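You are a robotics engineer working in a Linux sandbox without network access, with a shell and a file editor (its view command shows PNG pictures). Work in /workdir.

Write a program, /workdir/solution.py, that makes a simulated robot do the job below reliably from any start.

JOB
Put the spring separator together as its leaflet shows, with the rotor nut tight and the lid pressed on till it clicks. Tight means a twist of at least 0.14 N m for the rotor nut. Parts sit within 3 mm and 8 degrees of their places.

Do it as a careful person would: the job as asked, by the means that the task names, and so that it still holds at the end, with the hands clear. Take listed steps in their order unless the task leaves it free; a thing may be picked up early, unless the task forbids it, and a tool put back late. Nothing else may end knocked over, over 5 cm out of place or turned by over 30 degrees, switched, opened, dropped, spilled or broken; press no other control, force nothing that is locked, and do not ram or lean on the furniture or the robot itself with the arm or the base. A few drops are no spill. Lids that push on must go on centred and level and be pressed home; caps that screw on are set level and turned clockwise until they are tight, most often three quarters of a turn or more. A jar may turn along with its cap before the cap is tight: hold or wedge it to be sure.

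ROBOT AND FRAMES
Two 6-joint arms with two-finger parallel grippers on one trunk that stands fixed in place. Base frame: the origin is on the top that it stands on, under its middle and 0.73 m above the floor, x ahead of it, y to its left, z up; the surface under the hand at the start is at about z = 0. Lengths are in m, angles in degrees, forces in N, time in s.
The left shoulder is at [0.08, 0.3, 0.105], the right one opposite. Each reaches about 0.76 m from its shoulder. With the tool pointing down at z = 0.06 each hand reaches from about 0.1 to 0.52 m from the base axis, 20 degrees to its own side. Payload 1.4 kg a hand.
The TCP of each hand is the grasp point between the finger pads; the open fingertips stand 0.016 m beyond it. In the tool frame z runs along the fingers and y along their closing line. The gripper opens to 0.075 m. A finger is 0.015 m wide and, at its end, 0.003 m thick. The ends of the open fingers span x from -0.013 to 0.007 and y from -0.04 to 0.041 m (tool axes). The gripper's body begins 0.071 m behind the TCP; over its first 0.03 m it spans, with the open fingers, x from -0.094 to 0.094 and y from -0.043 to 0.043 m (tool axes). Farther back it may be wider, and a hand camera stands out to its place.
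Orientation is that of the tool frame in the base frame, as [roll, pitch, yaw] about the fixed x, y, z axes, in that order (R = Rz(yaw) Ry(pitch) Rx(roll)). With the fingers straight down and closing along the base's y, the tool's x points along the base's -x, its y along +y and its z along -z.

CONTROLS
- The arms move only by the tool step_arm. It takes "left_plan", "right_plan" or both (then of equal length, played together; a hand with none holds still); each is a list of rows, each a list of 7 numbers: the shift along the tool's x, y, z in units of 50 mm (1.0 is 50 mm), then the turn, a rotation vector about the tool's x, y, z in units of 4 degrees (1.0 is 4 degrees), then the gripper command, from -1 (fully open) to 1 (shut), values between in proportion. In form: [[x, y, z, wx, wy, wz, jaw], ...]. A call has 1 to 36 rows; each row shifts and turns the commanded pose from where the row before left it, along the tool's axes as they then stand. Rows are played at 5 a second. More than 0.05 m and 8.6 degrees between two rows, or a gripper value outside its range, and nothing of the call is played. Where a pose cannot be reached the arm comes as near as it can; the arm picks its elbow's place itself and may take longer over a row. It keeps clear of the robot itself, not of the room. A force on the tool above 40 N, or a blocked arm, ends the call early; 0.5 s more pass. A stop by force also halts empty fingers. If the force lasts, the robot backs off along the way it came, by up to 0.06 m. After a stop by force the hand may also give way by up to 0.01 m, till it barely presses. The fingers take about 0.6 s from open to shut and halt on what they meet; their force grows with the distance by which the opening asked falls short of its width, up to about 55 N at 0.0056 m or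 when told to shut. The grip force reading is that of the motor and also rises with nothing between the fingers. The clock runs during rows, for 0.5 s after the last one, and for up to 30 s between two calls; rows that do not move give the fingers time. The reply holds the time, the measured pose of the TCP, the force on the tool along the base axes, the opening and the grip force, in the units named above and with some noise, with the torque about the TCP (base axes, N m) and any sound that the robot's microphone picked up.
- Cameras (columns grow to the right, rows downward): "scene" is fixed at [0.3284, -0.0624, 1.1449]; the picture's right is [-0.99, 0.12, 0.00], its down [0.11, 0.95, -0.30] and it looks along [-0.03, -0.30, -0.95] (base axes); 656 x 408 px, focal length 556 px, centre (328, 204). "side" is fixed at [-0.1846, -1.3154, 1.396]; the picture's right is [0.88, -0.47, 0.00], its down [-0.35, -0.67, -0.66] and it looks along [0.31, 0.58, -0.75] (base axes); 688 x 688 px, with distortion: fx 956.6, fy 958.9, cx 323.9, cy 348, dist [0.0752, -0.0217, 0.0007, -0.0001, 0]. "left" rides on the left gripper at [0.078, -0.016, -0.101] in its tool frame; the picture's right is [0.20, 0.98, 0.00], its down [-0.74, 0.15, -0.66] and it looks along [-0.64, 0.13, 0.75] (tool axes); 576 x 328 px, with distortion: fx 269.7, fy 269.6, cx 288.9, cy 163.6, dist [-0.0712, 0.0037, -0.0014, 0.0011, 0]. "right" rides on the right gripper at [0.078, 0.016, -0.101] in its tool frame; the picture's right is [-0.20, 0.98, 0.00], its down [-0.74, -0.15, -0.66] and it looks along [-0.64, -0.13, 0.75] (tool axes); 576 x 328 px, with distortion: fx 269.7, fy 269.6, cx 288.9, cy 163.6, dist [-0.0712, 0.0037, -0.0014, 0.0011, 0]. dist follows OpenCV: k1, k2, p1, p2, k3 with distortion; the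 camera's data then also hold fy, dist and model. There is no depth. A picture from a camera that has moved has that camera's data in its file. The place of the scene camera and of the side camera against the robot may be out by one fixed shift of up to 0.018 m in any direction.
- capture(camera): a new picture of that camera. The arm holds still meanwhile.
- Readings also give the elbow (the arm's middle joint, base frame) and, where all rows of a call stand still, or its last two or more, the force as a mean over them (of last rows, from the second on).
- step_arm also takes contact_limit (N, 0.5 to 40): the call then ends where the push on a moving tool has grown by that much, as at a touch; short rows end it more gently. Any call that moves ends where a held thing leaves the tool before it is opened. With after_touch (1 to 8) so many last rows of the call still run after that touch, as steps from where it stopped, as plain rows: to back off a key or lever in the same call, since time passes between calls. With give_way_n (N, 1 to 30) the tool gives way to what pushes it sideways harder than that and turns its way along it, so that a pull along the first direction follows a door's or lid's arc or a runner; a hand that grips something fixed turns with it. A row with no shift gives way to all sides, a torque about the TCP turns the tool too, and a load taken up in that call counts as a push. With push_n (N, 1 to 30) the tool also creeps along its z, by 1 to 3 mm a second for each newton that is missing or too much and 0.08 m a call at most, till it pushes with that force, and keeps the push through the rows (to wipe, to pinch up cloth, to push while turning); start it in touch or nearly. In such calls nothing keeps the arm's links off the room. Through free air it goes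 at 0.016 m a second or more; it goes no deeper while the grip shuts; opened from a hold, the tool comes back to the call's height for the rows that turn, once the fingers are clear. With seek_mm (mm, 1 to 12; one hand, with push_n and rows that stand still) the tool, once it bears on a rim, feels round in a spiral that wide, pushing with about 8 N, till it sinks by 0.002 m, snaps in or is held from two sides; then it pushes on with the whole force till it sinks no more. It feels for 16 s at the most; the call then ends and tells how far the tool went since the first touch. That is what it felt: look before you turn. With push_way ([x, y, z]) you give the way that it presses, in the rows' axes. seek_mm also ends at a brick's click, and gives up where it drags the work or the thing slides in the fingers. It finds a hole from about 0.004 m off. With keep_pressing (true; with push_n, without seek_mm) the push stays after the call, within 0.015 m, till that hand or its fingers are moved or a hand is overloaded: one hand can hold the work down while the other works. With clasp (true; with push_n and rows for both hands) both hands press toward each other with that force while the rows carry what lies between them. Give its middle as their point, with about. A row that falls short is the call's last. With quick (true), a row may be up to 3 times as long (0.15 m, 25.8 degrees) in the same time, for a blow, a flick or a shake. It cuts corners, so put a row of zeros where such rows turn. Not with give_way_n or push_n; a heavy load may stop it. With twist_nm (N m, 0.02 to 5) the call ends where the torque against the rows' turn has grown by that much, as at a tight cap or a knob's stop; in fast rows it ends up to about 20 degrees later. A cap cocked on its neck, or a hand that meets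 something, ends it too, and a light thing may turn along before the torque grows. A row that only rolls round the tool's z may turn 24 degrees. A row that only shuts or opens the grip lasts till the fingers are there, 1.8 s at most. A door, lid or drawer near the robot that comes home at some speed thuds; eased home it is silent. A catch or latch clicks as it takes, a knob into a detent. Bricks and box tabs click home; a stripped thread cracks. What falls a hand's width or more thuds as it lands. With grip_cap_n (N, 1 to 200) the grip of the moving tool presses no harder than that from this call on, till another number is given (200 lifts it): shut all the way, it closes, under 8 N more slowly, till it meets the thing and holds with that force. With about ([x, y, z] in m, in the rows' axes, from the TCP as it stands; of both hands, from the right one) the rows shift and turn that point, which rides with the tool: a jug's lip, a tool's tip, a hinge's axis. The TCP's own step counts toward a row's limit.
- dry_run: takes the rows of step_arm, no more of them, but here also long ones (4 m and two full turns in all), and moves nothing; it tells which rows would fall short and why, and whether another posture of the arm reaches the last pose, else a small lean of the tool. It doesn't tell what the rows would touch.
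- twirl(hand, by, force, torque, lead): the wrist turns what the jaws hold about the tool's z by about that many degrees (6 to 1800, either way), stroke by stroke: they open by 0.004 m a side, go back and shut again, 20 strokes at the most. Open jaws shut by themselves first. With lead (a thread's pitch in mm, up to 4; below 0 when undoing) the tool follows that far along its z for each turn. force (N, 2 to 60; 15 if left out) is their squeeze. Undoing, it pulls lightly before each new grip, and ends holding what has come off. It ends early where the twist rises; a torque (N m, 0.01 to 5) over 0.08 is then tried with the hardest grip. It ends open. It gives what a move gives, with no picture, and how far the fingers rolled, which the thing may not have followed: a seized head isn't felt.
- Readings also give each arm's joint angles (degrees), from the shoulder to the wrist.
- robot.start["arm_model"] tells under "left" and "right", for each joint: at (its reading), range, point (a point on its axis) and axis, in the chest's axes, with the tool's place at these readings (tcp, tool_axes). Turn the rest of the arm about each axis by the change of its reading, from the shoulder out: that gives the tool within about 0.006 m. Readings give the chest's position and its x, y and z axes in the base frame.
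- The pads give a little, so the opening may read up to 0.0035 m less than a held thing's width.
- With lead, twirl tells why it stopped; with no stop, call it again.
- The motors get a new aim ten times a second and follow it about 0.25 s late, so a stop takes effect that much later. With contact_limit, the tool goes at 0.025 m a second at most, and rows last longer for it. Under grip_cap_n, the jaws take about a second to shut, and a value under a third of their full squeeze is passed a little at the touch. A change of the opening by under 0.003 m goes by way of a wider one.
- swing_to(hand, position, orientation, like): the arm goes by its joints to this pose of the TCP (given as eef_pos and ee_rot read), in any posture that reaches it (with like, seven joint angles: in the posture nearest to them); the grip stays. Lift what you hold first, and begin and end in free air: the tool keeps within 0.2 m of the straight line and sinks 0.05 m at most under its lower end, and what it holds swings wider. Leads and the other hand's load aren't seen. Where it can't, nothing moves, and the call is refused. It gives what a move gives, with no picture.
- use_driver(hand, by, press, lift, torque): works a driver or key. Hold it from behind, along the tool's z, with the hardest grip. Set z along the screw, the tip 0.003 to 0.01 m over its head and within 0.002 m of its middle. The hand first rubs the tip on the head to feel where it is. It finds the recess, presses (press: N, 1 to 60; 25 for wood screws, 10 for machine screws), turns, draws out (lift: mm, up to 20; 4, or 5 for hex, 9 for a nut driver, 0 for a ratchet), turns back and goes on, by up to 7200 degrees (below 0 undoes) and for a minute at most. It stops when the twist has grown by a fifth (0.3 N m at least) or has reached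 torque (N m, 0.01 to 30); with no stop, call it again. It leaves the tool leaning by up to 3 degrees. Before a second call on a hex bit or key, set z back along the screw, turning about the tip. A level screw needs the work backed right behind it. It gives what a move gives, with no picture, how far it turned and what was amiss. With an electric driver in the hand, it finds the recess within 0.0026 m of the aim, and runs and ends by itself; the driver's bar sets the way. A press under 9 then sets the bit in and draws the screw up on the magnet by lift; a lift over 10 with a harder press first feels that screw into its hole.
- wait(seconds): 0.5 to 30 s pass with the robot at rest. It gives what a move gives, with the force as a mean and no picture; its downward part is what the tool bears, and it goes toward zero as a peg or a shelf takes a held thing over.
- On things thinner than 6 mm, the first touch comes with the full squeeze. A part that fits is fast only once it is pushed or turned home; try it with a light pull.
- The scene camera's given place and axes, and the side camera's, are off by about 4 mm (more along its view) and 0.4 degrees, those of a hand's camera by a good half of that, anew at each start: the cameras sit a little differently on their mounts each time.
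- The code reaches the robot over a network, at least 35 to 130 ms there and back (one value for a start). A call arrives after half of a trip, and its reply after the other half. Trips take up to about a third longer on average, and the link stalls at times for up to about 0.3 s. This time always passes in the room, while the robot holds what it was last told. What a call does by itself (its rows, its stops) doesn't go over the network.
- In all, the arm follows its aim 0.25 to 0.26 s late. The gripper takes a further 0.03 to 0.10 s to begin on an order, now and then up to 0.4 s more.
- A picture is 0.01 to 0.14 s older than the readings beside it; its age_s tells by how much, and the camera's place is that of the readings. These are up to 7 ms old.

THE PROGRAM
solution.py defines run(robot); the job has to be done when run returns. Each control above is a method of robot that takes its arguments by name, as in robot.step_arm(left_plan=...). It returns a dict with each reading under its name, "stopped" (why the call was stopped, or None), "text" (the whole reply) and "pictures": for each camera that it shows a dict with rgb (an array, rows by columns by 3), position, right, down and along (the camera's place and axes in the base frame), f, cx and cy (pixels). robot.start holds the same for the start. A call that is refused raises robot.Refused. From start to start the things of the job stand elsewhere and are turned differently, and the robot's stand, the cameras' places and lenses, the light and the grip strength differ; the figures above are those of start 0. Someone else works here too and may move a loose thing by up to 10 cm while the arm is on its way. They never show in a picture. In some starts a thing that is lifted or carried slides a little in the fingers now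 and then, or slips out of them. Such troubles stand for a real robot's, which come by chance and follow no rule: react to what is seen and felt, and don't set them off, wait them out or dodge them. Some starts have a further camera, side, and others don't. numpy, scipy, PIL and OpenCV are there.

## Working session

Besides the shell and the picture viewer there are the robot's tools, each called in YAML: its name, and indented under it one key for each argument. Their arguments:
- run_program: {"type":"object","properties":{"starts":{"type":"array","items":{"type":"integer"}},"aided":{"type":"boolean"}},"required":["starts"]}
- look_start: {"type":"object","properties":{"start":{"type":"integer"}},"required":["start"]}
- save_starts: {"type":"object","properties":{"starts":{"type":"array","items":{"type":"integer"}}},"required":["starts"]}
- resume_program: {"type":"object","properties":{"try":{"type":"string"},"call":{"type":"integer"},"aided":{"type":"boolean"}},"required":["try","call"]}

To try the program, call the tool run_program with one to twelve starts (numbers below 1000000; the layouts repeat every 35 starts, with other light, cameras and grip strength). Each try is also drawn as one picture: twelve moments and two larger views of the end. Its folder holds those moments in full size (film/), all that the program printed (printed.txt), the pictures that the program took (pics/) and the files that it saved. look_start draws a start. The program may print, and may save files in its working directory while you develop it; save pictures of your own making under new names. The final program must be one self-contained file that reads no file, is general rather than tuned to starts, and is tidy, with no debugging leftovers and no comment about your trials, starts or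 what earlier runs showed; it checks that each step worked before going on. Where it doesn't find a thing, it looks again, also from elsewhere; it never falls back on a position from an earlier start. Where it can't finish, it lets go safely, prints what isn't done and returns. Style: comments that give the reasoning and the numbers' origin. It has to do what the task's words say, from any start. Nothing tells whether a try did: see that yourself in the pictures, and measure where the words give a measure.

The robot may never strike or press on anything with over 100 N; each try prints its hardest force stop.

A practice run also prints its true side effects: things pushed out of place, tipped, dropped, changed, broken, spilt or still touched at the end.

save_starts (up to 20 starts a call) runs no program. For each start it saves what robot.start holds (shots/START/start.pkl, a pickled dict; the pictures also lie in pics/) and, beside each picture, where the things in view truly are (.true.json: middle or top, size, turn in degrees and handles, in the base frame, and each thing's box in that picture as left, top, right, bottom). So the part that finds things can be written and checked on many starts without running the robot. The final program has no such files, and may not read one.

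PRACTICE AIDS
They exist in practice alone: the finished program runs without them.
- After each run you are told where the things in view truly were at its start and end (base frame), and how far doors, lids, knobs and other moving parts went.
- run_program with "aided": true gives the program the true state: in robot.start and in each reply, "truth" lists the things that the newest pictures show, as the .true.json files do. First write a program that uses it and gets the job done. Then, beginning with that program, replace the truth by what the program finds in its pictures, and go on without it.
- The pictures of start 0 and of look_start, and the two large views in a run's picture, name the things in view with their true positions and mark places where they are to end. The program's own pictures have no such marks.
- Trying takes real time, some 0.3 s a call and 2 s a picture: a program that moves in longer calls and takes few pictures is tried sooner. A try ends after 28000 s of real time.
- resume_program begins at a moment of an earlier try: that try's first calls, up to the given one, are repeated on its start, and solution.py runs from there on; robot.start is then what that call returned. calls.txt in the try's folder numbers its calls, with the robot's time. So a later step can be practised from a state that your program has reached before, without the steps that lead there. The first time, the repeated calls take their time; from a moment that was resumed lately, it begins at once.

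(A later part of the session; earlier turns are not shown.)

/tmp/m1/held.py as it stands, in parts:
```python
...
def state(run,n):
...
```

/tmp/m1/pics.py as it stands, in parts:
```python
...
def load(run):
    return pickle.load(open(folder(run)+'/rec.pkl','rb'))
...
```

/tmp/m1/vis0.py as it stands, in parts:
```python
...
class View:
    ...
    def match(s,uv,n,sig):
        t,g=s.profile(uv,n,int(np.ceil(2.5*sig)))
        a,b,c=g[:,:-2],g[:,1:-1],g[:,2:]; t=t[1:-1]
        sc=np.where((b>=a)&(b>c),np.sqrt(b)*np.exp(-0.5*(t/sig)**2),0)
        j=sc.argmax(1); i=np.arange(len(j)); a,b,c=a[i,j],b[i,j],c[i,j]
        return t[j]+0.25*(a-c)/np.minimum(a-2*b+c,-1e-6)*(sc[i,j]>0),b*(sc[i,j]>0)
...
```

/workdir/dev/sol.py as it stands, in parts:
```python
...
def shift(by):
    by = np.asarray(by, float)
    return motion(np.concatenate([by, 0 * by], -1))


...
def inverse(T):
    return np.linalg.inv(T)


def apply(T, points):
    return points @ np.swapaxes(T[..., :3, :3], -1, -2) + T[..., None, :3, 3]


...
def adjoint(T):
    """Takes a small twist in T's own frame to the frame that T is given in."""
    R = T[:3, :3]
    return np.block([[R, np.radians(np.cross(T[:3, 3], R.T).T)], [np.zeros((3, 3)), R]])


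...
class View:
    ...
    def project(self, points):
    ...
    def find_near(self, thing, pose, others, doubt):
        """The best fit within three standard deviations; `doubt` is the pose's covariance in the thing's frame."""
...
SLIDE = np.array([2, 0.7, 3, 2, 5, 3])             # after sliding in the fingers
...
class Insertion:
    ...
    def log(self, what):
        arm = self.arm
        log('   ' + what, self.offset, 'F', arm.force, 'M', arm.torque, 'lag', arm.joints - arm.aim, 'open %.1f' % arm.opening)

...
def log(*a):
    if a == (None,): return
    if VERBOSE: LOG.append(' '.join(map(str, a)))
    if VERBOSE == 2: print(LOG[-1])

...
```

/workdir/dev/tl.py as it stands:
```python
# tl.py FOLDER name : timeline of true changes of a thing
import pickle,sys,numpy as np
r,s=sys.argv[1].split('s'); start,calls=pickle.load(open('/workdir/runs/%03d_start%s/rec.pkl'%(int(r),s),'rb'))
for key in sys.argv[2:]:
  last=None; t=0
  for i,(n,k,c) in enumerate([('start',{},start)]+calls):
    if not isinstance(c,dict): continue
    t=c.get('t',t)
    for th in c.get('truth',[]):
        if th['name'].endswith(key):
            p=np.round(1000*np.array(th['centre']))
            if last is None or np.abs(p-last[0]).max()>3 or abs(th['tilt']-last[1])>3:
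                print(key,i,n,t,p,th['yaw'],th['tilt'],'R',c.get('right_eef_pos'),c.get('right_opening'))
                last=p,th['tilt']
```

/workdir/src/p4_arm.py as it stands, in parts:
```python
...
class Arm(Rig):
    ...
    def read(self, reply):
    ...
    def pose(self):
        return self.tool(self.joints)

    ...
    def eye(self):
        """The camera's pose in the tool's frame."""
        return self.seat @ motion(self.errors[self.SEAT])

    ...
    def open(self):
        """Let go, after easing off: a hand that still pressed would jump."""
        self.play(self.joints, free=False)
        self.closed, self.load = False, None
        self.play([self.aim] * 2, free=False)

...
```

```bash
cd /workdir; sed -n 188,330p runs/035_start142/log.txt | cut -c1-190
```

```text
CKPT 106 rss 221 cpu 22
ERRAND right rotor nut seat w 24.2 gap 40.2 down 0.97 cam 96 t 173.1
way right 25 30 [np.int32(0), np.int32(26), 1] 0.0
[108]
look right lid 0.68 r nut 0.47
shut [ 0.28 -0.61 -0.34 -0.26 -0.06 -0.05] 23.5 [ 0.18 -0.51 -0.59 -0.17 -0.06 -0.05]
[114]
look right lid 0.70
  load rotor nut NOT SEEN [np.float64(0.29), np.float64(0.33), np.float64(0.33)]
way right 3 32 [np.int32(0), np.int32(10), 1] 0.0
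[116]
look right base 0.66 drum 0.67 h cup 0.79 rotor 0.64  gate 0.57
  load rotor nut NOT SEEN [np.float64(0.1), np.float64(0.23), np.float64(0.16)]
   hover 28.0 [ 0.09 -0.89 27.66 -0.24  0.22  0.58] F [-3.9 -2.1 -2.2] M [-0.03 -0.04 -0.07] lag [ 0.03  0.04 -0.03  0.    0.07 -0.16] open 23.5
   hover 17.0 [-0.24 -0.59 14.13 -0.03  0.2   0.13] F [-4.6 -1.6 -2.4] M [-0.05 -0.06  0.06] lag [ 0.01  0.04  0.14 -0.15  0.05 -0.04] open 23.5
[119]
look right base 0.62 drum 0.44 rotor 0.64
  load rotor nut NOT SEEN [np.float64(0.24), np.float64(0.24), np.float64(0.23)]
   hover 13.5 [ 0.75 -0.08 13.74 -0.04  0.1   0.14] F [1.2 1.7 0.1] M [ 0.   -0.01  0.05] lag [ 0.04  0.04 -0.07  0.04  0.03 -0.  ] open 23.5
   hover 12.0 [ 0.33  0.16 12.02  0.05  0.1   0.07] F [1.9 3.  0.3] M [-0.04  0.01 -0.02] lag [ 0.02  0.04 -0.05  0.05  0.02  0.  ] open 23.5
   down [ 0.48 -1.    9.71 -0.42 -0.11  0.06] F [1.3 2.2 3.3] M [-0.04 -0.06  0.  ] lag [ 0.04 -0.13 -0.76  0.47  0.12 -0.04] open 23.5
   rubbed [ 0.2  -0.57  8.57 -0.21 -0.13 -0.39] F [1.2 0.7 0.5] M [-0.03  0.01  0.  ] lag [-0.02 -0.12 -0.51  0.3   0.05  0.37] open 23.2
   hover 17.0 [ 0.06 -0.4  18.09 -0.22 -0.12 -0.39] F [-4.6 -2.7 -3.8] M [-0.03 -0.05 -0.02] lag [-0.01 -0.06  0.01 -0.06  0.02  0.11] open 23.2
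[126]
look right base 0.59 drum 0.42 rotor 0.63
  load rotor nut NOT SEEN [np.float64(0.24), np.float64(0.22), np.float64(0.14)]
   hover 13.5 [ 0.3   0.03 14.04  0.13 -0.06  0.21] F [-6.3 -4.  -4.1] M [-0.03 -0.07 -0.06] lag [-0.01  0.05 -0.1   0.1  -0.05 -0.07] open 23.2
   hover 12.0 [ 0.89 -0.35 11.89  0.04 -0.17  0.09] F [4.  2.2 1.7] M [-0.08  0.03  0.02] lag [ 0.    0.04 -0.04 -0.   -0.06 -0.02] open 23.2
   hover 11.5 [ 0.51  0.2  10.57  0.14 -0.17  0.12] F [1.6 1.5 0.7] M [-0.04  0.   -0.02] lag [-0.01  0.01  0.04 -0.04 -0.07 -0.04] open 23.2
   hover 11.5 [-0.07 -0.12 10.23  0.05  0.09 -0.33] F [0.6 1.1 0.5] M [-0.04  0.04  0.01] lag [ 0.    0.02  0.06 -0.07  0.03  0.1 ] open 23.2
   down [ 0.08 -0.29  6.32  0.24 -0.08 -0.06] F [1.2 1.7 0.9] M [-0.01 -0.03 -0.04] lag [-0.11  0.26 -0.55  0.46 -0.19 -0.02] open 23.2
   press 2.5 [0.84 0.58 2.61 0.14 0.01 0.  ] F [1.6 1.4 0.8] M [0.   0.06 0.05] lag [ 0.13 -0.57  0.27 -0.75 -0.21  0.12] open 23.2
   press 2.5 [ 0.68 -0.14  1.74  0.14 -0.08  0.01] F [3.6 1.6 4.4] M [0.06 0.02 0.02] lag [ 0.01 -0.45 -0.54 -0.09 -0.3  -0.  ] open 23.2
   press 2.5 [ 0.15 -0.24  1.77  0.04 -0.07  0.09] F [-3.4 -2.3 -2.5] M [ 0.03 -0.02  0.  ] lag [-0.04 -0.57 -0.58  0.01 -0.26 -0.14] open 23.2
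   twist 160 [ 1.45  1.09  2.18  0.25 -0.27  0.13] F [2.5 0.7 0.5] M [0.05 0.02 0.03] lag [ 0.08 -0.58 -0.63 -0.02 -0.53  0.01] open 23.2
   twist 136 [ 0.89  1.01  1.77  0.43 -0.17  0.17] F [4.6 1.  4.1] M [0.03 0.09 0.08] lag [-0.06 -0.58 -0.47 -0.24 -0.65 -0.11] open 23.2
   twist 112 [ 0.62  0.94  1.72  0.4  -0.18  0.12] F [-1.7 -2.  -0.6] M [ 0.16 -0.02  0.06] lag [-0.06 -0.74 -0.32 -0.44 -0.51 -0.07] open 23.2
   twist 88 [-0.07  1.45  1.69  0.48  0.12  0.29] F [-1.7 -2.5 -1.2] M [ 0.08 -0.04  0.02] lag [-0.05 -0.67 -0.43 -0.36 -0.6  -0.22] open 23.2
   twist 64 [-0.16  1.29  2.04  0.7   0.03  0.31] F [-0.6  0.5  2.3] M [ 0.09 -0.04  0.06] lag [-0.07 -1.07  0.05 -0.87 -0.45 -0.3 ] open 23.2
   twist 40 [-1.76  0.68  1.83  0.37  0.42  0.32] F [-1.3 -1.2  0.5] M [ 0.09 -0.01  0.05] lag [ 0.05 -0.92 -0.04 -0.63 -0.49 -0.24] open 23.2
seated rotor nut [-1.76  0.68  1.83  0.37  0.42  0.32]
[144]
    track rotor nut share 1.00 merit 0.31 chi 2.8
look right base 0.62 lid 0.63 h cup 0.71 rotor 0.60  rest 0.40  gate 0.50
released rotor nut [ 0.23  0.03  1.84 -0.   -0.   -0.  ]
way right 1 30 [np.int32(0), 1] 0.0
[146]
look right base 0.58 lid 0.68 h cup 0.69 rotor 0.60  rest 0.49 r nut 0.50
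verify rotor nut True [ 0.13 -1.78  1.31  0.24 -0.02  0.  ]
CKPT 146 rss 221 cpu 26
tighten 232 24 -0.9914448613738104
way right 1 30 [np.int32(0), 1] 0.0
   twist 208 [ 0.32  0.45  1.29 -0.06  0.22  0.52] F [-4.8 -3.4  0.1] M [0.03 0.03 0.07] lag [ 0.18 -0.79 -0.2  -0.09  0.39 -0.35] open 23.8
   twist 184 [ 0.52  0.37  1.38 -0.34  0.07  0.48] F [-1.4 -1.5  1.7] M [0.   0.04 0.07] lag [ 0.23 -0.95 -0.02 -0.34  0.41 -0.26] open 23.8
   twist 160 [-0.24  0.12  1.59 -0.29 -0.02  0.34] F [2.1 1.5 4. ] M [0.02 0.08 0.01] lag [ 0.12 -0.92 -0.09 -0.23  0.35 -0.24] open 23.8
   twist 136 [-0.1   1.17  1.42 -0.25 -0.07  0.78] F [ 0.8 -0.5  3.1] M [0.05 0.1  0.06] lag [ 0.31 -0.86 -0.09 -0.22  0.23 -0.49] open 23.8
   twist 112 [-0.4   0.32  1.59  0.16 -0.09  0.66] F [2.7 2.2 4.9] M [ 0.07 -0.02  0.07] lag [ 0.02 -0.85 -0.18 -0.17 -0.24 -0.61] open 23.8
   twist 88 [-0.37  0.88  1.34 -0.11 -0.16  0.42] F [-1.2 -0.1  3.2] M [ 0.11 -0.07  0.04] lag [ 0.24 -0.65 -0.38 -0.11  0.02 -0.2 ] open 23.8
   twist 64 [-0.71  1.08  1.31  0.07 -0.17  0.43] F [-4.7 -5.   0. ] M [ 0.17 -0.02  0.08] lag [ 0.23 -0.65 -0.43 -0.15 -0.13 -0.21] open 23.8
   twist 40 [-0.21  0.95  1.46 -0.   -0.05  0.63] F [2.5 1.4 4.1] M [ 0.01 -0.11  0.07] lag [ 0.08 -0.4  -0.84  0.08 -0.26 -0.57] open 23.8
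   twist 208 [-0.16 -0.15  1.28 -0.15 -0.09  0.23] F [-1.8 -0.6  0.3] M [-0.03 -0.01  0.04] lag [-0.05 -0.8  -0.19 -0.25  0.11 -0.29] open 23.5
   twist 184 [-0.12 -0.22  1.23 -0.25 -0.11  0.5 ] F [-4.7 -1.7  0.2] M [ 0.03 -0.01  0.04] lag [ 0.   -0.94 -0.02 -0.35  0.17 -0.5 ] open 23.5
   twist 160 [ 0.36 -0.47  1.59 -0.17 -0.32  0.07] F [3.2 1.7 3.3] M [-0.02  0.07  0.05] lag [-0.04 -0.91 -0.15 -0.38  0.09 -0.1 ] open 23.5
   twist 136 [ 0.5  -0.63  1.33 -0.03 -0.27  0.31] F [-3.1 -1.2 -0.4] M [-0.03  0.03  0.05] lag [-0.07 -0.8  -0.16 -0.37 -0.01 -0.37] open 23.5
   twist 112 [ 0.97 -0.31  1.13 -0.21 -0.3   0.51] F [0.5 0.6 1.5] M [ 0.05 -0.03  0.05] lag [ 0.08 -0.7  -0.32 -0.3   0.18 -0.45] open 23.5
   twist 88 [ 0.93  0.09  1.19 -0.12 -0.27  0.52] F [ 1.4 -0.2  2.3] M [ 0.07 -0.01  0.07] lag [ 0.07 -0.6  -0.53 -0.12  0.09 -0.47] open 23.5
   twist 64 [ 0.5   0.49  1.1   0.06 -0.09  0.43] F [-1.1 -0.8  0.4] M [ 0.09 -0.02  0.06] lag [ 0.01 -0.57 -0.53 -0.11 -0.21 -0.44] open 23.5
   twist 40 [ 0.    0.07  1.18  0.21 -0.2   0.14] F [-4.8 -3.6  0.7] M [ 0.1  -0.04  0.08] lag [ 0.09 -0.87 -0.14 -0.3  -0.13 -0.07] open 23.5
   twist 208 [-1.08  0.05  2.99 -0.25  0.09 -0.1 ] F [-2.7 -1.8 -0.3] M [0.01 0.02 0.01] lag [-0.09 -0.95  0.02 -0.42  0.29 -0.01] open 23.2
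   twist 184 [-0.63  0.    3.   -0.35  0.07  0.38] F [-1.4 -1.2  1.1] M [0.02 0.08 0.01] lag [ 0.06 -1.03  0.11 -0.39  0.4  -0.34] open 23.2
   twist 160 [-0.57  0.61  2.77 -0.31  0.28  0.52] F [-3.4 -3.   0. ] M [0.08 0.05 0.04] lag [ 0.25 -0.79 -0.16 -0.04  0.52 -0.31] open 23.2
   twist 136 [-0.51  0.38  3.05  0.06  0.13  0.31] F [-2.8 -2.4 -1. ] M [-0.01 -0.05  0.05] lag [ 0.04 -0.62 -0.53  0.24  0.01 -0.26] open 23.2
   twist 112 [-0.44  0.29  3.2   0.08  0.12  0.25] F [3.6 3.1 3.6] M [-0.05 -0.08  0.03] lag [ 0.02 -0.62 -0.5   0.16 -0.17 -0.21] open 23.2
   twist 88 [-0.73  0.98  3.07 -0.12  0.04  0.33] F [0.9 0.6 3.2] M [ 0.1  -0.07  0.02] lag [ 0.22 -0.52 -0.59  0.15 -0.09 -0.11] open 23.2
   twist 64 [-0.63  0.09  3.23 -0.02 -0.37  0.4 ] F [5.8 4.8 5.1] M [-0.03  0.   -0.02] lag [ 0.25 -0.88 -0.16 -0.22  0.09 -0.17] open 23.2
   twist 40 [-0.05  0.14  2.94 -0.09 -0.12  0.21] F [-5.6 -3.1  0.4] M [ 0.09 -0.05  0.07] lag [ 0.08 -0.52 -0.57  0.07 -0.16 -0.14] open 23.2
   twist 208 [-0.1   0.46  1.61  0.04 -0.06  0.45] F [-2.7 -2.1  0.5] M [ 0.   -0.03  0.05] lag [-0.03 -0.73 -0.36  0.08  0.09 -0.49] open 23.8
   twist 184 [ 0.83  0.17  1.68 -0.24 -0.02  0.5 ] F [0.4 0.6 1. ] M [-0.01  0.05  0.07] lag [ 0.18 -0.83 -0.2  -0.25  0.26 -0.32] open 23.8
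   twist 160 [ 0.75 -0.31  1.72 -0.11  0.09  0.45] F [-5.  -3.7 -0.1] M [ 0.08 -0.06  0.06] lag [ 0.11 -0.44 -0.75  0.15  0.24 -0.36] open 23.8
   twist 136 [ 0.91  0.09  1.77 -0.33 -0.18  0.57] F [-2.2 -1.5  1.1] M [0.04 0.09 0.04] lag [ 0.2  -0.7  -0.38 -0.21  0.31 -0.4 ] open 23.8
   twist 112 [ 0.83  0.81  1.94 -0.01 -0.29  0.53] F [7.2 3.7 5.5] M [0.14 0.   0.09] lag [ 0.15 -0.71 -0.4  -0.25  0.   -0.39] open 23.8
   twist 88 [ 0.71  0.39  1.79 -0.11 -0.26  0.32] F [3.6 0.9 2.7] M [ 0.1  -0.02  0.05] lag [ 0.11 -0.61 -0.47 -0.15  0.08 -0.23] open 23.8
   twist 64 [ 0.38  0.57  1.74  0.06 -0.29  0.62] F [2.1 1.7 1.6] M [0.09 0.02 0.06] lag [ 0.12 -0.68 -0.39 -0.26 -0.04 -0.53] open 23.8
   twist 40 [ 0.58  0.38  1.82  0.02 -0.42  0.3 ] F [5.8 3.5 3.5] M [0.07 0.04 0.06] lag [ 0.13 -0.6  -0.55 -0.02  0.12 -0.19] open 23.8
   twist 208 [-0.78  0.58  1.46 -0.35 -0.08  0.31] F [-2.6 -1.9  0.6] M [-0.01  0.04  0.02] lag [-0.11 -1.22  0.32 -0.52  0.14 -0.42] open 23.5
   twist 184 [ 0.07  0.35  1.51 -0.44 -0.22  0.59] F [-3.  -2.7 -0.1] M [-0.01  0.12  0.06] lag [ 0.08 -1.27  0.44 -0.7   0.19 -0.51] open 23.5
   twist 160 [-0.13  0.27  1.74 -0.09 -0.21  0.27] F [1.6 0.7 1.7] M [0.   0.09 0.04] lag [ 0.01 -0.96 -0.04 -0.29  0.06 -0.25] open 23.5
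   twist 136 [-0.34 -0.01  1.62  0.06 -0.26  0.43] F [3.5 3.2 2.9] M [-0.06 -0.04  0.06] lag [-0.04 -1.01  0.11 -0.4  -0.11 -0.44] open 23.5
   twist 112 [-0.38  0.28  1.6  -0.12 -0.2   0.62] F [2.1 1.5 3.5] M [ 0.13 -0.03  0.04] lag [ 0.16 -0.9  -0.07 -0.27  0.06 -0.47] open 23.5
   twist 88 [-0.46  0.53  1.69  0.16 -0.06  0.57] F [3.2 1.9 2.1] M [ 0.13 -0.04  0.04] lag [ 0.08 -0.81 -0.22 -0.21 -0.28 -0.47] open 23.5
   twist 64 [-0.74  0.86  1.5   0.15  0.03  0.46] F [-1.3 -0.9  0.8] M [ 0.11 -0.03  0.07] lag [ 0.12 -0.67 -0.35 -0.2  -0.36 -0.33] open 23.5
   twist 40 [-0.44  0.9   1.12  0.18  0.17  0.48] F [-1.8 -1.4  1.2] M [ 0.09 -0.07  0.08] lag [-0.01 -0.61 -0.39 -0.3  -0.51 -0.49] open 23.5
   twist 208 [ 0.93  0.1   2.48 -0.25  0.01  0.41] F [1.2 0.5 2. ] M [-0.01  0.08  0.08] lag [ 0.17 -0.92 -0.01 -0.4   0.21 -0.25] open 23.2
   twist 184 [-0.09  0.07  2.72 -0.34 -0.03  0.38] F [-6.3 -2.7 -0.2] M [0.   0.03 0.04] lag [ 0.09 -1.02  0.04 -0.39  0.31 -0.31] open 23.2
   twist 160 [ 0.08  0.    2.85 -0.18 -0.22  0.26] F [5.8 4.9 5.3] M [-0.1   0.01  0.08] lag [ 0.03 -0.95 -0.03 -0.36  0.15 -0.22] open 23.2
   twist 136 [ 0.33  0.29  2.72 -0.29 -0.28  0.08] F [-4.3 -5.2 -0.5] M [0.08 0.   0.05] lag [ 0.17 -0.95  0.03 -0.48  0.31  0.07] open 23.2
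   twist 112 [ 0.4   0.22  2.77  0.09 -0.28  0.35] F [4.3 3.8 5.6] M [ 0.03 -0.1   0.03] lag [ 0.02 -0.87 -0.13 -0.37 -0.1  -0.31] open 23.2
   twist 88 [ 0.47  0.15  2.71  0.19 -0.35  0.36] F [3.3 2.5 4.3] M [ 0.06 -0.01  0.04] lag [ 0.02 -0.97  0.04 -0.55 -0.12 -0.34] open 23.2
   twist 64 [-0.38  0.72  2.59  0.26 -0.17  0.46] F [-3.1 -3.9  0.6] M [ 0.13 -0.06  0.03] lag [ 0.12 -0.87 -0.09 -0.46 -0.25 -0.34] open 23.2
   twist 40 [ 0.03  0.64  2.57  0.41 -0.28  0.17] F [3.8 3.  4.9] M [ 0.04 -0.01  0.06] lag [ 0.12 -0.97  0.01 -0.57 -0.07 -0.05] open 23.2
   twist 208 [-0.25  0.42  1.02  0.04 -0.06  0.45] F [-6.8 -4.7 -0.2] M [ 0.02 -0.1   0.07] lag [-0.06 -0.73 -0.26 -0.02  0.09 -0.52] open 23.8
   twist 184 [ 1.18  0.74  1.3  -0.44  0.07  0.67] F [2.5 0.8 3.2] M [0.03 0.11 0.1 ] lag [ 0.37 -1.03  0.06 -0.41  0.45 -0.31] open 23.8
   twist 160 [ 0.1   0.25  1.35 -0.6   0.16  0.59] F [5.3 3.2 3.9] M [0.02 0.08 0.04] lag [ 0.34 -0.89 -0.08 -0.28  0.71 -0.3 ] open 23.8
   twist 136 [ 0.4   0.94  1.42 -0.14 -0.07  0.59] F [-2.5 -2.7  1.1] M [ 0.08 -0.05  0.06] lag [ 0.23 -0.7  -0.38 -0.07  0.16 -0.37] open 23.8
   twist 112 [ 0.39  0.04  1.35 -0.13 -0.1   0.52] F [3.  1.9 4.8] M [ 0.07 -0.05  0.06] lag [ 0.08 -0.62 -0.46 -0.05  0.05 -0.45] open 23.8
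   twist 88 [-0.35  0.88  1.25 -0.21 -0.27  0.5 ] F [-2.4 -1.   2.7] M [ 0.1  -0.02  0.07] lag [ 0.31 -0.68 -0.38 -0.11  0.17 -0.23] open 23.8
   twist 64 [ 0.83  0.26  1.37 -0.03 -0.08  0.22] F [6.  2.7 4.6] M [0.07 0.03 0.05] lag [-0.04 -0.49 -0.69  0.08 -0.15 -0.27] open 23.8
   twist 40 [ 0.78  0.28  1.45 -0.09 -0.14  0.31] F [6.3 5.4 4.7] M [0.07 0.06 0.  ] lag [-0.03 -0.46 -0.74  0.15 -0.15 -0.36] open 23.8
   twist 208 [ 0.2   0.28  1.66 -0.05 -0.17  0.35] F [-5.6 -3.7 -1.1] M [-0.03 -0.05  0.05] lag [-0.04 -0.8  -0.21 -0.14 -0.02 -0.4 ] open 23.2
   twist 184 [ 0.65 -0.05  1.65 -0.24 -0.22  0.41] F [1.1 0.1 2.5] M [-0.03  0.04  0.05] lag [ 0.06 -0.92 -0.06 -0.4   0.08 -0.34] open 23.2
   twist 160 [ 0.56 -0.43  1.86 -0.   -0.3   0.49] F [-2.6 -1.6 -0.5] M [-0.01  0.04 -0.01] lag [-0.07 -0.76 -0.34 -0.19 -0.09 -0.53] open 23.2
   twist 136 [ 1.19  0.16  2.06 -0.21 -0.37  0.39] F [3.5 2.2 2.4] M [0.06 0.09 0.04] lag [ 0.14 -0.82 -0.24 -0.41  0.16 -0.26] open 23.2
   twist 112 [ 0.88  0.65  1.63 -0.11 -0.29  0.52] F [-4.3 -3.9 -0.1] M [ 0.12 -0.03  0.05] lag [ 0.17 -0.69 -0.29 -0.36  0.09 -0.37] open 23.2
   twist 88 [ 1.58 -0.53  1.59 -0.02 -0.17  0.23] F [-4.9 -3.  -0.5] M [ 0.08 -0.09  0.  ] lag [-0.13 -0.54 -0.58 -0.09 -0.05 -0.38] open 23.2
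   twist 64 [ 1.37 -0.04  1.54  0.07 -0.17  0.13] F [-3.7 -1.8 -0.2] M [0.05 0.   0.02] lag [-0.12 -0.65 -0.43 -0.17 -0.13 -0.26] open 23.2
   twist 40 [ 0.83  0.64  1.86 -0.09 -0.23  0.2 ] F [5.7 2.9 4.6] M [ 0.1  -0.03  0.03] lag [ 0.01 -0.39 -0.9   0.24 -0.06 -0.21] open 23.2
   twist 208 [ 0.62  0.24  1.41 -0.35  0.12  0.59] F [1.9 1.4 2.4] M [0.04 0.1  0.06] lag [ 0.19 -1.07  0.16 -0.48  0.33 -0.41] open 23.5
   twist 184 [-0.51  0.03  1.04 -0.16 -0.2   0.62] F [-1.8 -1.7  0.3] M [-0.07  0.02  0.03] lag [-0.08 -1.01  0.15 -0.4   0.05 -0.7 ] open 23.5
   twist 160 [-0.46 -0.15  1.09 -0.01 -0.1   0.38] F [-3.5 -1.7  0.4] M [-0.09 -0.03  0.08] lag [-0.07 -0.82 -0.2  -0.11  0.03 -0.43] open 23.5
   twist 136 [-0.12  0.84  1.28 -0.22  0.02  0.38] F [-0.3 -0.6  2.7] M [0.03 0.09 0.09] lag [ 0.24 -0.73 -0.36  0.01  0.26 -0.16] open 23.5
   twist 112 [ 0.15 -0.12  0.96  0.07  0.21  0.25] F [-6.5 -4.1  1.3] M [ 0.07 -0.08  0.02] lag [-0.06 -0.4  -0.71  0.24 -0.18 -0.3 ] open 23.5
   twist 88 [ 0.26  0.77  1.13 -0.05  0.23  0.45] F [-0.4  0.5  0.8] M [ 0.05 -0.04  0.07] lag [ 0.04 -0.22 -1.08  0.43 -0.28 -0.4 ] open 23.5
   twist 64 [-0.01  0.14  1.4   0.06 -0.08  0.44] F [4.8 3.2 5.3] M [0.02 0.   0.  ] lag [ 0.04 -0.7  -0.42 -0.07 -0.22 -0.4 ] open 23.5
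   twist 40 [-0.57  0.19  1.17 -0.   -0.03  0.33] F [-5.1 -4.2 -0.3] M [ 0.08 -0.05  0.06] lag [ 0.1  -0.6  -0.45 -0.05 -0.28 -0.24] open 23.5
   twist 208 [ 0.81  0.45  2.05 -0.44 -0.01  0.29] F [-0.5 -0.7  1.3] M [0.   0.04 0.05] lag [ 0.17 -1.22  0.38 -0.7   0.23 -0.12] open 23.8
   twist 184 [ 0.2   0.4   1.93 -0.24  0.16  0.28] F [-2.6 -2.5 -0.2] M [0.04 0.02 0.06] lag [ 0.19 -0.84 -0.13 -0.23  0.43 -0.11] open 23.8
   twist 160 [-0.09  0.08  1.91 -0.2  -0.11  0.45] F [-4.4 -2.4  0.2] M [ 0.08 -0.02  0.01] lag [ 0.07 -0.91 -0.05 -0.29  0.21 -0.39] open 23.8
   twist 136 [ 0.09 -0.17  2.12 -0.03 -0.26  0.41] F [4.3 3.8 3.2] M [-0.07  0.03  0.05] lag [-0.01 -0.92 -0.1  -0.31 -0.01 -0.41] open 23.8
   twist 112 [ 0.05  0.49  2.16  0.08 -0.28  0.55] F [-1.8 -1.9  0.1] M [ 0.07 -0.03  0.07] lag [ 0.08 -0.93 -0.03 -0.4  -0.11 -0.45] open 23.8
   twist 88 [ 0.17  0.3   2.29  0.01 -0.44  0.12] F [4.9 2.8 4.2] M [0.04 0.05 0.08] lag [ 0.14 -0.98 -0.   -0.45  0.11 -0.  ] open 23.8
   twist 64 [0.07 0.16 1.88 0.07 0.04 0.04] F [-4.6 -3.7  0.3] M [ 0.06 -0.01  0.04] lag [-0.03 -0.65 -0.33 -0.13 -0.3  -0.07] open 23.8
   twist 40 [-0.51  0.41  1.74 -0.09 -0.24  0.5 ] F [-1.6 -2.1  2.5] M [0.15 0.   0.08] lag [ 0.21 -0.47 -0.68  0.1  -0.07 -0.31] open 23.8
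   twist 208 [ 0.54  0.56  1.16 -0.16  0.04  0.72] F [-6.9 -5.7  0. ] M [ 0.07 -0.02  0.06] lag [ 0.13 -0.96  0.2  -0.42  0.22 -0.6 ] open 23.2
   twist 184 [-0.23  0.12  1.64 -0.15  0.07  0.3 ] F [5.4 3.3 3.7] M [-0.04  0.06  0.09] lag [ 0.06 -0.79 -0.33 -0.02  0.3  -0.25] open 23.2
   twist 160 [-0.26  0.18  1.65 -0.01 -0.    0.47] F [-4.5 -3.8  0.1] M [0.07 0.01 0.06] lag [ 0.02 -0.74 -0.31 -0.    0.09 -0.44] open 23.2
   twist 136 [-0.39  0.43  1.43 -0.15 -0.07  0.59] F [-0.7 -0.6  1.4] M [-0.01  0.06  0.03] lag [ 0.14 -0.87 -0.06 -0.21  0.13 -0.46] open 23.2
   twist 112 [-0.42 -0.27  1.54  0.06  0.01  0.55] F [-3.9 -3.8 -0.6] M [ 0.07 -0.01  0.06] lag [-0.03 -0.76 -0.29 -0.02 -0.16 -0.56] open 23.2
   twist 88 [-0.82  1.01  1.52  0.06  0.04  0.56] F [-5.4 -4.8 -0.4] M [ 0.13 -0.04  0.05] lag [ 0.18 -0.65 -0.41 -0.02 -0.26 -0.37] open 23.2
   twist 64 [-0.65  0.9   1.3   0.15  0.03  0.46] F [ 0.1 -1.9  2. ] M [ 0.12 -0.02  0.07] lag [ 0.11 -0.65 -0.37 -0.19 -0.36 -0.34] open 23.2
   twist 40 [-0.64  0.63  1.65 -0.01  0.05  0.64] F [1.9 0.3 3. ] M [ 0.12 -0.04  0.  ] lag [ 0.09 -0.46 -0.78  0.11 -0.36 -0.56] open 23.2
   twist 208 [-0.14  0.06  1.96 -0.15 -0.01 -0.08] F [-3.3 -3.4 -0.9] M [0.03 0.04 0.01] lag [-0.01 -0.83 -0.11 -0.33  0.18  0.06] open 23.8
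   twist 184 [-0.42 -0.15  2.05 -0.15  0.37  0.28] F [-6.5 -4.5  0.2] M [ 0.11 -0.04  0.03] lag [ 0.13 -0.6  -0.52  0.12  0.55 -0.17] open 23.8
   twist 160 [-0.03  0.34  2.01 -0.29  0.17  0.23] F [-2.7 -2.   1.7] M [0.05 0.07 0.04] lag [ 0.21 -0.72 -0.31 -0.05  0.48 -0.05] open 23.8
```

```bash
cd /workdir/dev; export OMP_NUM_THREADS=1 OPENBLAS_NUM_THREADS=1; sed -n 155,188p ../runs/035_start142/log.txt | cut -c1-220; python3 tl.py 35s142 nut | head -30; cat ov.py; cat held.py
```

```text
ERRAND right rotor nut seat w 24.2 gap 40.2 down 0.97 cam 97 t 142.5
way right 6 32 [np.int32(0), np.int32(2), 1] 0.0
[90]
look right base 0.41 lid 0.72 h cup 0.72  rest 0.57 r nut 0.52
shut [ 0.63 -0.27 -0.83 -0.02 -0.03  0.05] 23.8 [ 0.06 -0.14 -1.12 -0.02 -0.13  0.05]
[97]
look right base 0.47 lid 0.56 h cup 0.71  rest 0.59
  load rotor nut merit 0.64 share 0.48 chi 5.2 off anchor [-0.64 -0.7  -0.46 -0.21  0.27  0.3 ] open 23.8
way right 5 32 [np.int32(0), np.int32(10), 1] 0.0
REPLY stopped in row 9 (right hand): the held thing left the tool; the commanded pose is now the measured one {'heard': 'thud', 'stopped in row 9 (right hand)': 'the held thing left the tool; the commanded pose is now th
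SETBACK the rotor nut slipped out 
CKPT 101 rss 205 cpu 19
way right 1 32 [np.int32(0), 1] 0.0
[103]
look scene base 0.56 drum 0.71 lid 0.79 h cup 0.51 rotor 0.58 opper 0.75  rest 0.50  gate 0.59
   cand 0 0.79 [ 224. -332.    7.]
   cand 0 0.12 [188. 404.   7.]
   cand 0 0.13 [ 187. -439.    7.]
   cand 0 0.29 [321. -29.  13.]
   cand 0 0.18 [ 317. -199.   13.]
search scene rotor nut [0.79] (array([ 224., -332.,    7.]), np.float64(1.0), False)
[104]
look side base 0.57 drum 0.75 lid 0.68 h cup 0.65 rotor 0.64 opper 0.63  rest 0.57 r nut 0.63  gate 0.48
CKPT 104 rss 221 cpu 20
ERRAND right rotor nut seat w 24.2 gap 40.2 down 0.97 cam 97 t 166.7
way right 1 30 [np.int32(0), 1] 0.0
[106]
    track base share 0.59 merit 0.33 chi 69.1
   cand 0 0.47 [ 224. -332.    7.]
   cand 1 0.26 [ 224. -332.   12.]
   cand 2 0.45 [ 225. -332.    7.]
search right rotor nut [0.47 0.45] (array([ 224., -332.,    7.]), np.float64(1.0), False)
look right lid 0.56 h cup 0.70 rotor 0.59  rest 0.67 r nut 0.47
CKPT 106 rss 221 cpu 22
nut 0 start 0.0 [ 250. -267.    7.] 15.0 0 R [0.399, -0.2969, 0.1279] 0.0751
nut 0 start 0.0 [383. 283.   7.] 90.0 0 R [0.399, -0.2969, 0.1279] 0.0751
nut 0 start 0.0 [373. 353.   7.] 90.0 0 R [0.399, -0.2969, 0.1279] 0.0751
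nut 1 step_arm 8.6 [ 250. -267.    7.] 15.0 0 R [0.3726, -0.2968, 0.2329] 0.0751
nut 1 step_arm 8.6 [383. 283.   7.] 90.0 0 R [0.3726, -0.2968, 0.2329] 0.0751
nut 1 step_arm 8.6 [373. 353.   7.] 90.0 0 R [0.3726, -0.2968, 0.2329] 0.0751
nut 2 step_arm 10.0 [ 250. -267.    7.] 15.0 0 R [0.3726, -0.2956, 0.2332] 0.0751
nut 2 step_arm 10.0 [383. 283.   7.] 90.0 0 R [0.3726, -0.2956, 0.2332] 0.0751
nut 2 step_arm 10.0 [373. 353.   7.] 90.0 0 R [0.3726, -0.2956, 0.2332] 0.0751
nut 3 step_arm 14.4 [ 250. -267.    7.] 15.0 0 R [0.3726, -0.2954, 0.2333] 0.0751
nut 3 step_arm 14.4 [373. 353.   7.] 90.0 0 R [0.3726, -0.2954, 0.2333] 0.0751
nut 3 step_arm 14.4 [383. 283.   7.] 90.0 0 R [0.3726, -0.2954, 0.2333] 0.0751
nut 4 step_arm 19.4 [ 250. -267.    7.] 15.0 0 R [0.3407, -0.1685, 0.1264] 0.0751
nut 4 step_arm 19.4 [373. 353.   7.] 90.0 0 R [0.3407, -0.1685, 0.1264] 0.0751
nut 4 step_arm 19.4 [383. 283.   7.] 90.0 0 R [0.3407, -0.1685, 0.1264] 0.0751
nut 5 capture 19.4 [ 250. -267.    7.] 15.0 0 R None None
nut 5 capture 19.4 [373. 353.   7.] 90.0 0 R None None
nut 5 capture 19.4 [383. 283.   7.] 90.0 0 R None None
nut 6 step_arm 23.2 [ 250. -267.    7.] 15.0 0 R [0.2766, -0.1424, 0.1493] 0.0751
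nut 6 step_arm 23.2 [373. 353.   7.] 90.0 0 R [0.2766, -0.1424, 0.1493] 0.0751
nut 6 step_arm 23.2 [383. 283.   7.] 90.0 0 R [0.2766, -0.1424, 0.1493] 0.0751
nut 7 capture 23.2 [ 250. -267.    7.] 15.0 0 R None None
nut 7 capture 23.2 [373. 353.   7.] 90.0 0 R None None
nut 7 capture 23.2 [383. 283.   7.] 90.0 0 R None None
nut 8 step_arm 26.3 [ 250. -267.    7.] 15.0 0 R [0.3186, -0.1143, 0.1779] 0.0751
nut 8 step_arm 26.3 [373. 353.   7.] 90.0 0 R [0.3186, -0.1143, 0.1779] 0.0751
nut 8 step_arm 26.3 [383. 283.   7.] 90.0 0 R [0.3186, -0.1143, 0.1779] 0.0751
nut 9 capture 26.3 [ 250. -267.    7.] 15.0 0 R None None
nut 9 capture 26.3 [373. 353.   7.] 90.0 0 R None None
nut 9 capture 26.3 [383. 283.   7.] 90.0 0 R None None
# ov.py RUN n [n...]: overlay of the models as they were before the look
from held import *
ims=[]
for n in map(int,sys.argv[2:]):
    w,rig,v=state(sys.argv[1],n)
    items=[(t.shape,v.from_base@t.pose) for t in w.things if t not in w.leaflets]+[(a.load.shape,v.from_base@a.pose@a.grip) for a in w.arms if a.load]
    ims.append(draw(v,items,scale=2 if len(sys.argv)<5 else 1,mask=False))
    print(n,[(k[-5:],(1000*np.array(t['centre'])).round().tolist(),t['yaw'],t['tilt']) for k,t in v.truth.items() if k.split()[-1] in('cup','rotor','drum','gate','lid','hopper') or k=='rotor nut'])
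H=max(i.shape[0] for i in ims);W=max(i.shape[1] for i in ims); ims=[cv2.copyMakeBorder(i,0,H-i.shape[0],0,W-i.shape[1],0) for i in ims]
if len(ims)>2:
    ims+=[0*ims[0]]*(len(ims)%2); ims=[np.hstack(ims[i:i+2]) for i in range(0,len(ims),2)]
cv2.imwrite('/tmp/a.png',np.vstack(ims))
from util import *
from pics import load,image,folder
import sol,glob; sol.VERBOSE=False
class R: pass
def state(run,n):
    s,c=load(run); R.start=s; w=World(R); S=pickle.load(open(folder(run)+'/states.pkl','rb'))[n]
    everything=[w.base,w.rest]+w.leaflets+w.parts
    for r,e in zip(w.arms+w.cameras,S['errors']): r.errors=e
    for t,p in zip(everything,S['poses']):
        if p: t.spot=Spot(p[0],SEATED if p[1] else STANDING); t.seated=p[1]
    for a,(q,o,l,g) in zip(w.arms,S['arms']): a.joints,a.opening,a.load,a.grip=q,o,l and everything[l],g; a.aim=a.chain.forward(q)
    name,p=list(c[n-1][2]['pictures'].items())[0]; p=dict(p); p['rgb']=cv2.imdecode(p['rgb'],1)
    rig=[r for r in w.arms+w.cameras if r.name==name][0]
    v=w.view(rig,p); v.truth={t['name']:t for t in c[n-1][2].get('truth',[])}
    return w,rig,v
def crop(view,items,box,k):
    im=draw(view,items,scale=k,mask=False); x0,y0,x1,y1=box; return im[y0*k:y1*k,x0*k:x1*k]Traceback (most recent call last):
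  File "/workdir/dev/tl.py", line 13, in <module>
    print(key,i,n,t,p,th['yaw'],th['tilt'],'R',c.get('right_eef_pos'),c.get('right_opening'))
    ~~~~~^^^^^^^^^^^^^^^^^^^^^^^^^^^^^^^^^^^^^^^^^^^^^^^^^^^^^^^^^^^^^^^^^^^^^^^^^^^^^^^^^^^^
BrokenPipeError: [Errno 32] Broken pipe
```

```bash
cd /workdir/dev; export OMP_NUM_THREADS=1 OPENBLAS_NUM_THREADS=1; cat > t70.py <<'EOF'
from held import *
run='35s142'
s,c=load(run)
for n in (90,97,103,106,108,114,116,119,126,144,146):
    print(n,[(t['name'],(1000*np.array(t['centre'])).round(1).tolist(),t['yaw'],t['tilt']) for t in c[n-1][2].get('truth',[]) if t['name']=='rotor nut'])
ims=[]
for n in (90,97,106,108,114,119,144,146):
    w,rig,v=state(run,n)
    T=rig.pose@rig.grip if rig.load else (w.nut.pose if w.nut.spot else shift([224,-332,0]))
    u=v.project(apply(v.from_base@T,np.array([[0,0,7.]])))[0].round().astype(int)
    r=40
    im=cv2.copyMakeBorder(v.rgb.astype(np.uint8),r,r,r,r,0)[u[1]:u[1]+2*r,u[0]:u[0]+2*r]
    ims.append(cv2.resize(im[...,::-1],None,fx=4,fy=4,interpolation=cv2.INTER_CUBIC))
cv2.imwrite('/tmp/a.png',np.vstack([np.hstack(ims[:4]),np.hstack(ims[4:])]))
EOF
python3 t70.py
```

```text
90 [('rotor nut', [250.0, -267.0, 7.0], 15.0, 0)]
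97 [('rotor nut', [247.0, -269.0, 34.0], 15.0, 0)]
103 [('rotor nut', [207.0, -339.0, 7.0], -136.0, 180)]
106 [('rotor nut', [207.0, -339.0, 7.0], -136.0, 180)]
108 [('rotor nut', [207.0, -339.0, 7.0], -136.0, 180)]
114 [('rotor nut', [205.0, -339.0, 34.0], -136.0, 180)]
116 [('rotor nut', [347.0, -86.0, 136.0], -47.0, 180)]
119 [('rotor nut', [347.0, -81.0, 121.0], 18.0, 180)]
126 [('rotor nut', [348.0, -82.0, 122.0], 19.0, 179)]
144 [('rotor nut', [348.0, -82.0, 106.0], -125.0, 180)]
146 [('rotor nut', [348.0, -82.0, 106.0], -125.0, 180)]
```

View /tmp/a.png

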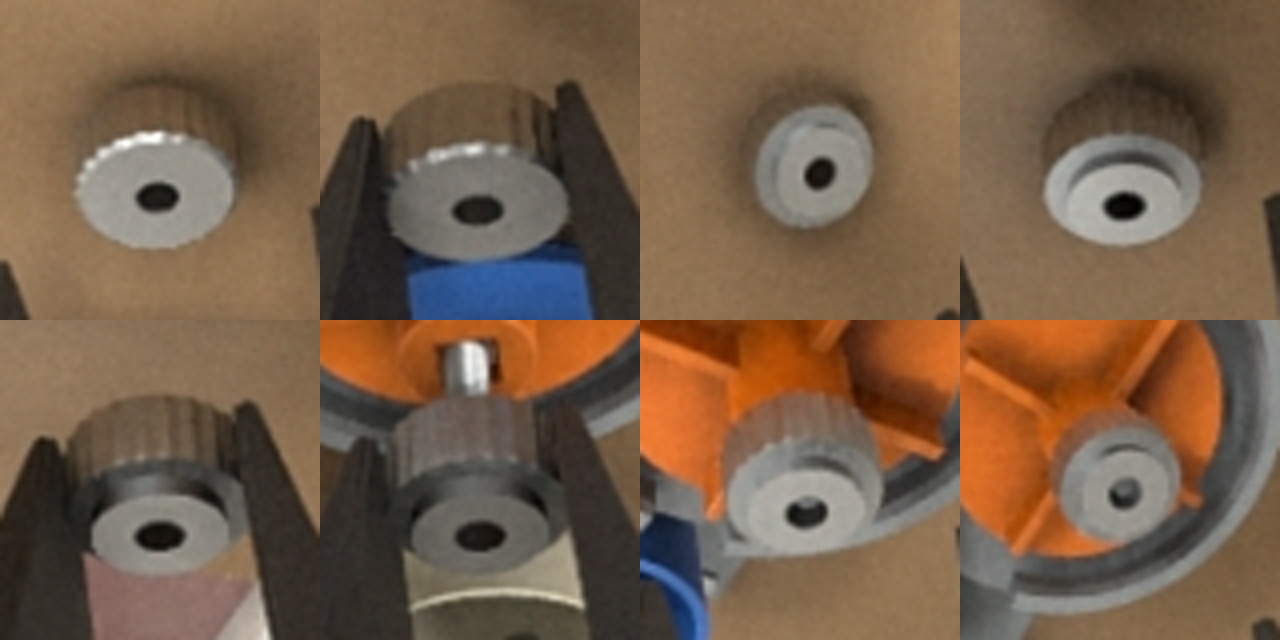

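```bash
cd /workdir/dev; export OMP_NUM_THREADS=1 OPENBLAS_NUM_THREADS=1; cat > t71.py <<'EOF'
from held import *
import re,os
def both(run,n):
    w,rig,v=state(run,n)
    part=w.nut
    out=[]
    if rig.load is part:
        A=adjoint(inverse(rig.grip)@shift(10*Z))
        for flip in (np.eye(4),part.rests[2]):
            A=adjoint(inverse(rig.grip@flip)@shift(10*Z)); slid=A@np.diag(SLIDE**2)@A.T
            pose,others=inverse(rig.eye)@rig.grip@flip,w.others(v,part)
            fits=[v.find_near(part,pose,others,wider*slid) for wider in (0.25,1)]
            out.append([round(float(f.merit),2) if f else 0 for f in fits])
        return 'held',out
for run in sorted(os.listdir('/workdir/runs')):
    if not run.startswith(('035','031')): continue
    key=run[1:3]+'s'+run.split('start')[1]
    L=open('/workdir/runs/'+run+'/log.txt').read().split('\n')
    ns=[];last=None
    for l in L:
        m=re.match(r'\[(\d+)\]',l)
        if m: last=int(m[1])
        if l.startswith('  load rotor nut'): ns.append(last)
    hs=[l.split('[')[1].split()[2] for l in L if l.startswith('seated rotor nut')]
    tw=[i for i,l in enumerate(L) if l.startswith('   twist')]
    print(key,'h',L[tw[0]-1].split('[')[1].split()[2],L[tw[0]].split('[')[1].split()[2],hs,[(n,both(key,n)[1]) for n in ns[:3]] if key!='35s142' else [(n,both(key,n)[1]) for n in ns],flush=True)
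EOF
python3 t71.py 2>&1 | cut -c1-260
```

```text
31s10 h 5.79 5.46 ['5.03'] [(92, [[0.53, 0.57], [0.25, 0.27]]), (94, [[0.55, 0.52], [0.23, 0.29]]), (97, [[0.59, 0.6], [0.31, 0.3]])]
31s11 h 6.01 5.63 ['4.87'] [(92, [[0.51, 0.57], [0.34, 0.39]]), (94, [[0.58, 0.59], [0.31, 0.32]]), (97, [[0.58, 0.61], [0.33, 0.35]])]
31s14 h 5.96 5.43 ['5.07'] [(89, [[0.6, 0.62], [0.32, 0.32]]), (91, [[0.58, 0.61], [0.44, 0.46]]), (94, [[0.55, 0.6], [0.36, 0.35]])]
31s15 h 5.18 4.86 ['4.18'] [(99, [[0.37, 0.4], [0.31, 0.37]]), (101, [[0.39, 0.36], [0.26, 0.29]]), (123, [[0.29, 0.47], [0.17, 0.22]])]
31s20 h 5.11 4.64 ['4.88'] [(93, [[0.54, 0.6], [0.25, 0.29]]), (95, [[0.27, 0.32], [0.31, 0.31]]), (98, [[0.52, 0.51], [0.24, 0.26]])]
31s32 h 6.62 6.34 ['5.56'] [(82, [[0.53, 0.57], [0.31, 0.3]]), (84, [[0.53, 0.53], [0.25, 0.26]]), (87, [[0.57, 0.6], [0.31, 0.31]])]
31s33 h 5.24 4.64 ['4.4'] [(79, [[0.42, 0.45], [0.29, 0.31]]), (82, [[0.62, 0.63], [0.32, 0.35]]), (85, [[0.61, 0.61], [0.29, 0.31]])]
31s34 h 5.38 4.52 ['4.07'] [(79, [[0.57, 0.58], [0.31, 0.3]]), (81, [[0.54, 0.55], [0.29, 0.29]]), (84, [[0.33, 0.57], [0.3, 0.3]])]
31s56 h 7.32 6.82 ['6.82'] [(88, [[0.54, 0.57], [0.26, 0.3]]), (91, [[0.49, 0.51], [0.34, 0.37]]), (94, [[0.41, 0.49], [0.24, 0.26]])]
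31s62 h 7.28 6.89 ['6.33'] [(81, [[0.44, 0.55], [0.33, 0.35]]), (83, [[0.43, 0.18], [0.22, 0.26]]), (86, [[0.48, 0.51], [0.26, 0.3]])]
31s66 h 7.24 5.54 ['5.38'] [(81, [[0.58, 0.61], [0.31, 0.34]]), (83, [[0.48, 0.52], [0.24, 0.26]]), (86, [[0.48, 0.54], [0.28, 0.29]])]
31s9 h 6.41 6.22 ['5.52'] [(93, [[0.52, 0.59], [0.31, 0.38]]), (95, [[0.36, 0.45], [0.25, 0.25]]), (98, [[0.39, 0.44], [0.29, 0.29]])]
35s140 h 6.5 6.35 ['5.89'] [(91, [[0.57, 0.59], [0.31, 0.35]]), (93, [[0.47, 0.51], [0.28, 0.29]]), (96, [[0.56, 0.58], [0.31, 0.35]])]
35s141 h 5.99 5.66 ['5.21'] [(86, [[0.5, 0.5], [0.27, 0.29]]), (88, [[0.56, 0.61], [0.23, 0.24]]), (91, [[0.56, 0.55], [0.28, 0.3]])]
35s142 h 1.77 2.18 ['1.83'] [(97, [[0.6, 0.65], [0.32, 0.35]]), (114, [[0.3, 0.34], [0.57, 0.62]]), (116, [[0.1, 0.19], [0.38, 0.42]]), (119, [[0.23, 0.25], [0.39, 0.48]]), (126, [[0.24, 0.21], [0.4, 0.44]])]
35s143 h 6.95 6.51 ['5.86'] [(86, [[0.27, 0.32], [0.18, 0.22]]), (88, [[0.35, 0.38], [0.24, 0.28]]), (91, [[0.32, 0.33], [0.3, 0.31]])]
35s144 h 6.51 4.89 ['4.21'] [(89, [[0.66, 0.67], [0.34, 0.39]]), (91, [[0.63, 0.63], [0.34, 0.36]]), (94, [[0.58, 0.59], [0.29, 0.31]])]
35s145 h 6.76 6.6 ['6.02'] [(83, [[0.56, 0.57], [0.37, 0.46]]), (85, [[0.6, 0.63], [0.33, 0.38]]), (88, [[0.58, 0.62], [0.37, 0.39]])]
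35s146 h 7.48 4.85 ['4.25'] [(89, [[0.48, 0.55], [0.37, 0.37]]), (91, [[0.56, 0.58], [0.22, 0.25]]), (94, [[0.47, 0.5], [0.22, 0.25]])]
35s147 h 6.75 5.23 ['4.77'] [(76, [[0.56, 0.62], [0.22, 0.34]]), (78, [[0.42, 0.17], [0.18, 0.26]]), (81, [[0.58, 0.62], [0.31, 0.32]])]
35s148 h 7.03 5.71 ['4.8'] [(86, [[0.61, 0.62], [0.29, 0.36]]), (88, [[0.46, 0.48], [0.19, 0.22]]), (91, [[0.5, 0.54], [0.27, 0.3]])]
35s149 h 6.97 6.76 ['6.11'] [(85, [[0.52, 0.62], [0.43, 0.39]]), (87, [[0.39, 0.46], [0.25, 0.27]]), (90, [[0.44, 0.49], [0.31, 0.29]])]
35s150 h 6.28 5.93 ['5.22'] [(85, [[0.6, 0.63], [0.29, 0.36]]), (87, [[0.58, 0.59], [0.32, 0.33]]), (90, [[0.57, 0.59], [0.35, 0.39]])]
35s151 h 6.84 6.21 ['6.24'] [(95, [[0.33, 0.67], [0.31, 0.35]]), (97, [[0.57, 0.59], [0.41, 0.41]]), (100, [[0.47, 0.52], [0.37, 0.39]])]
```

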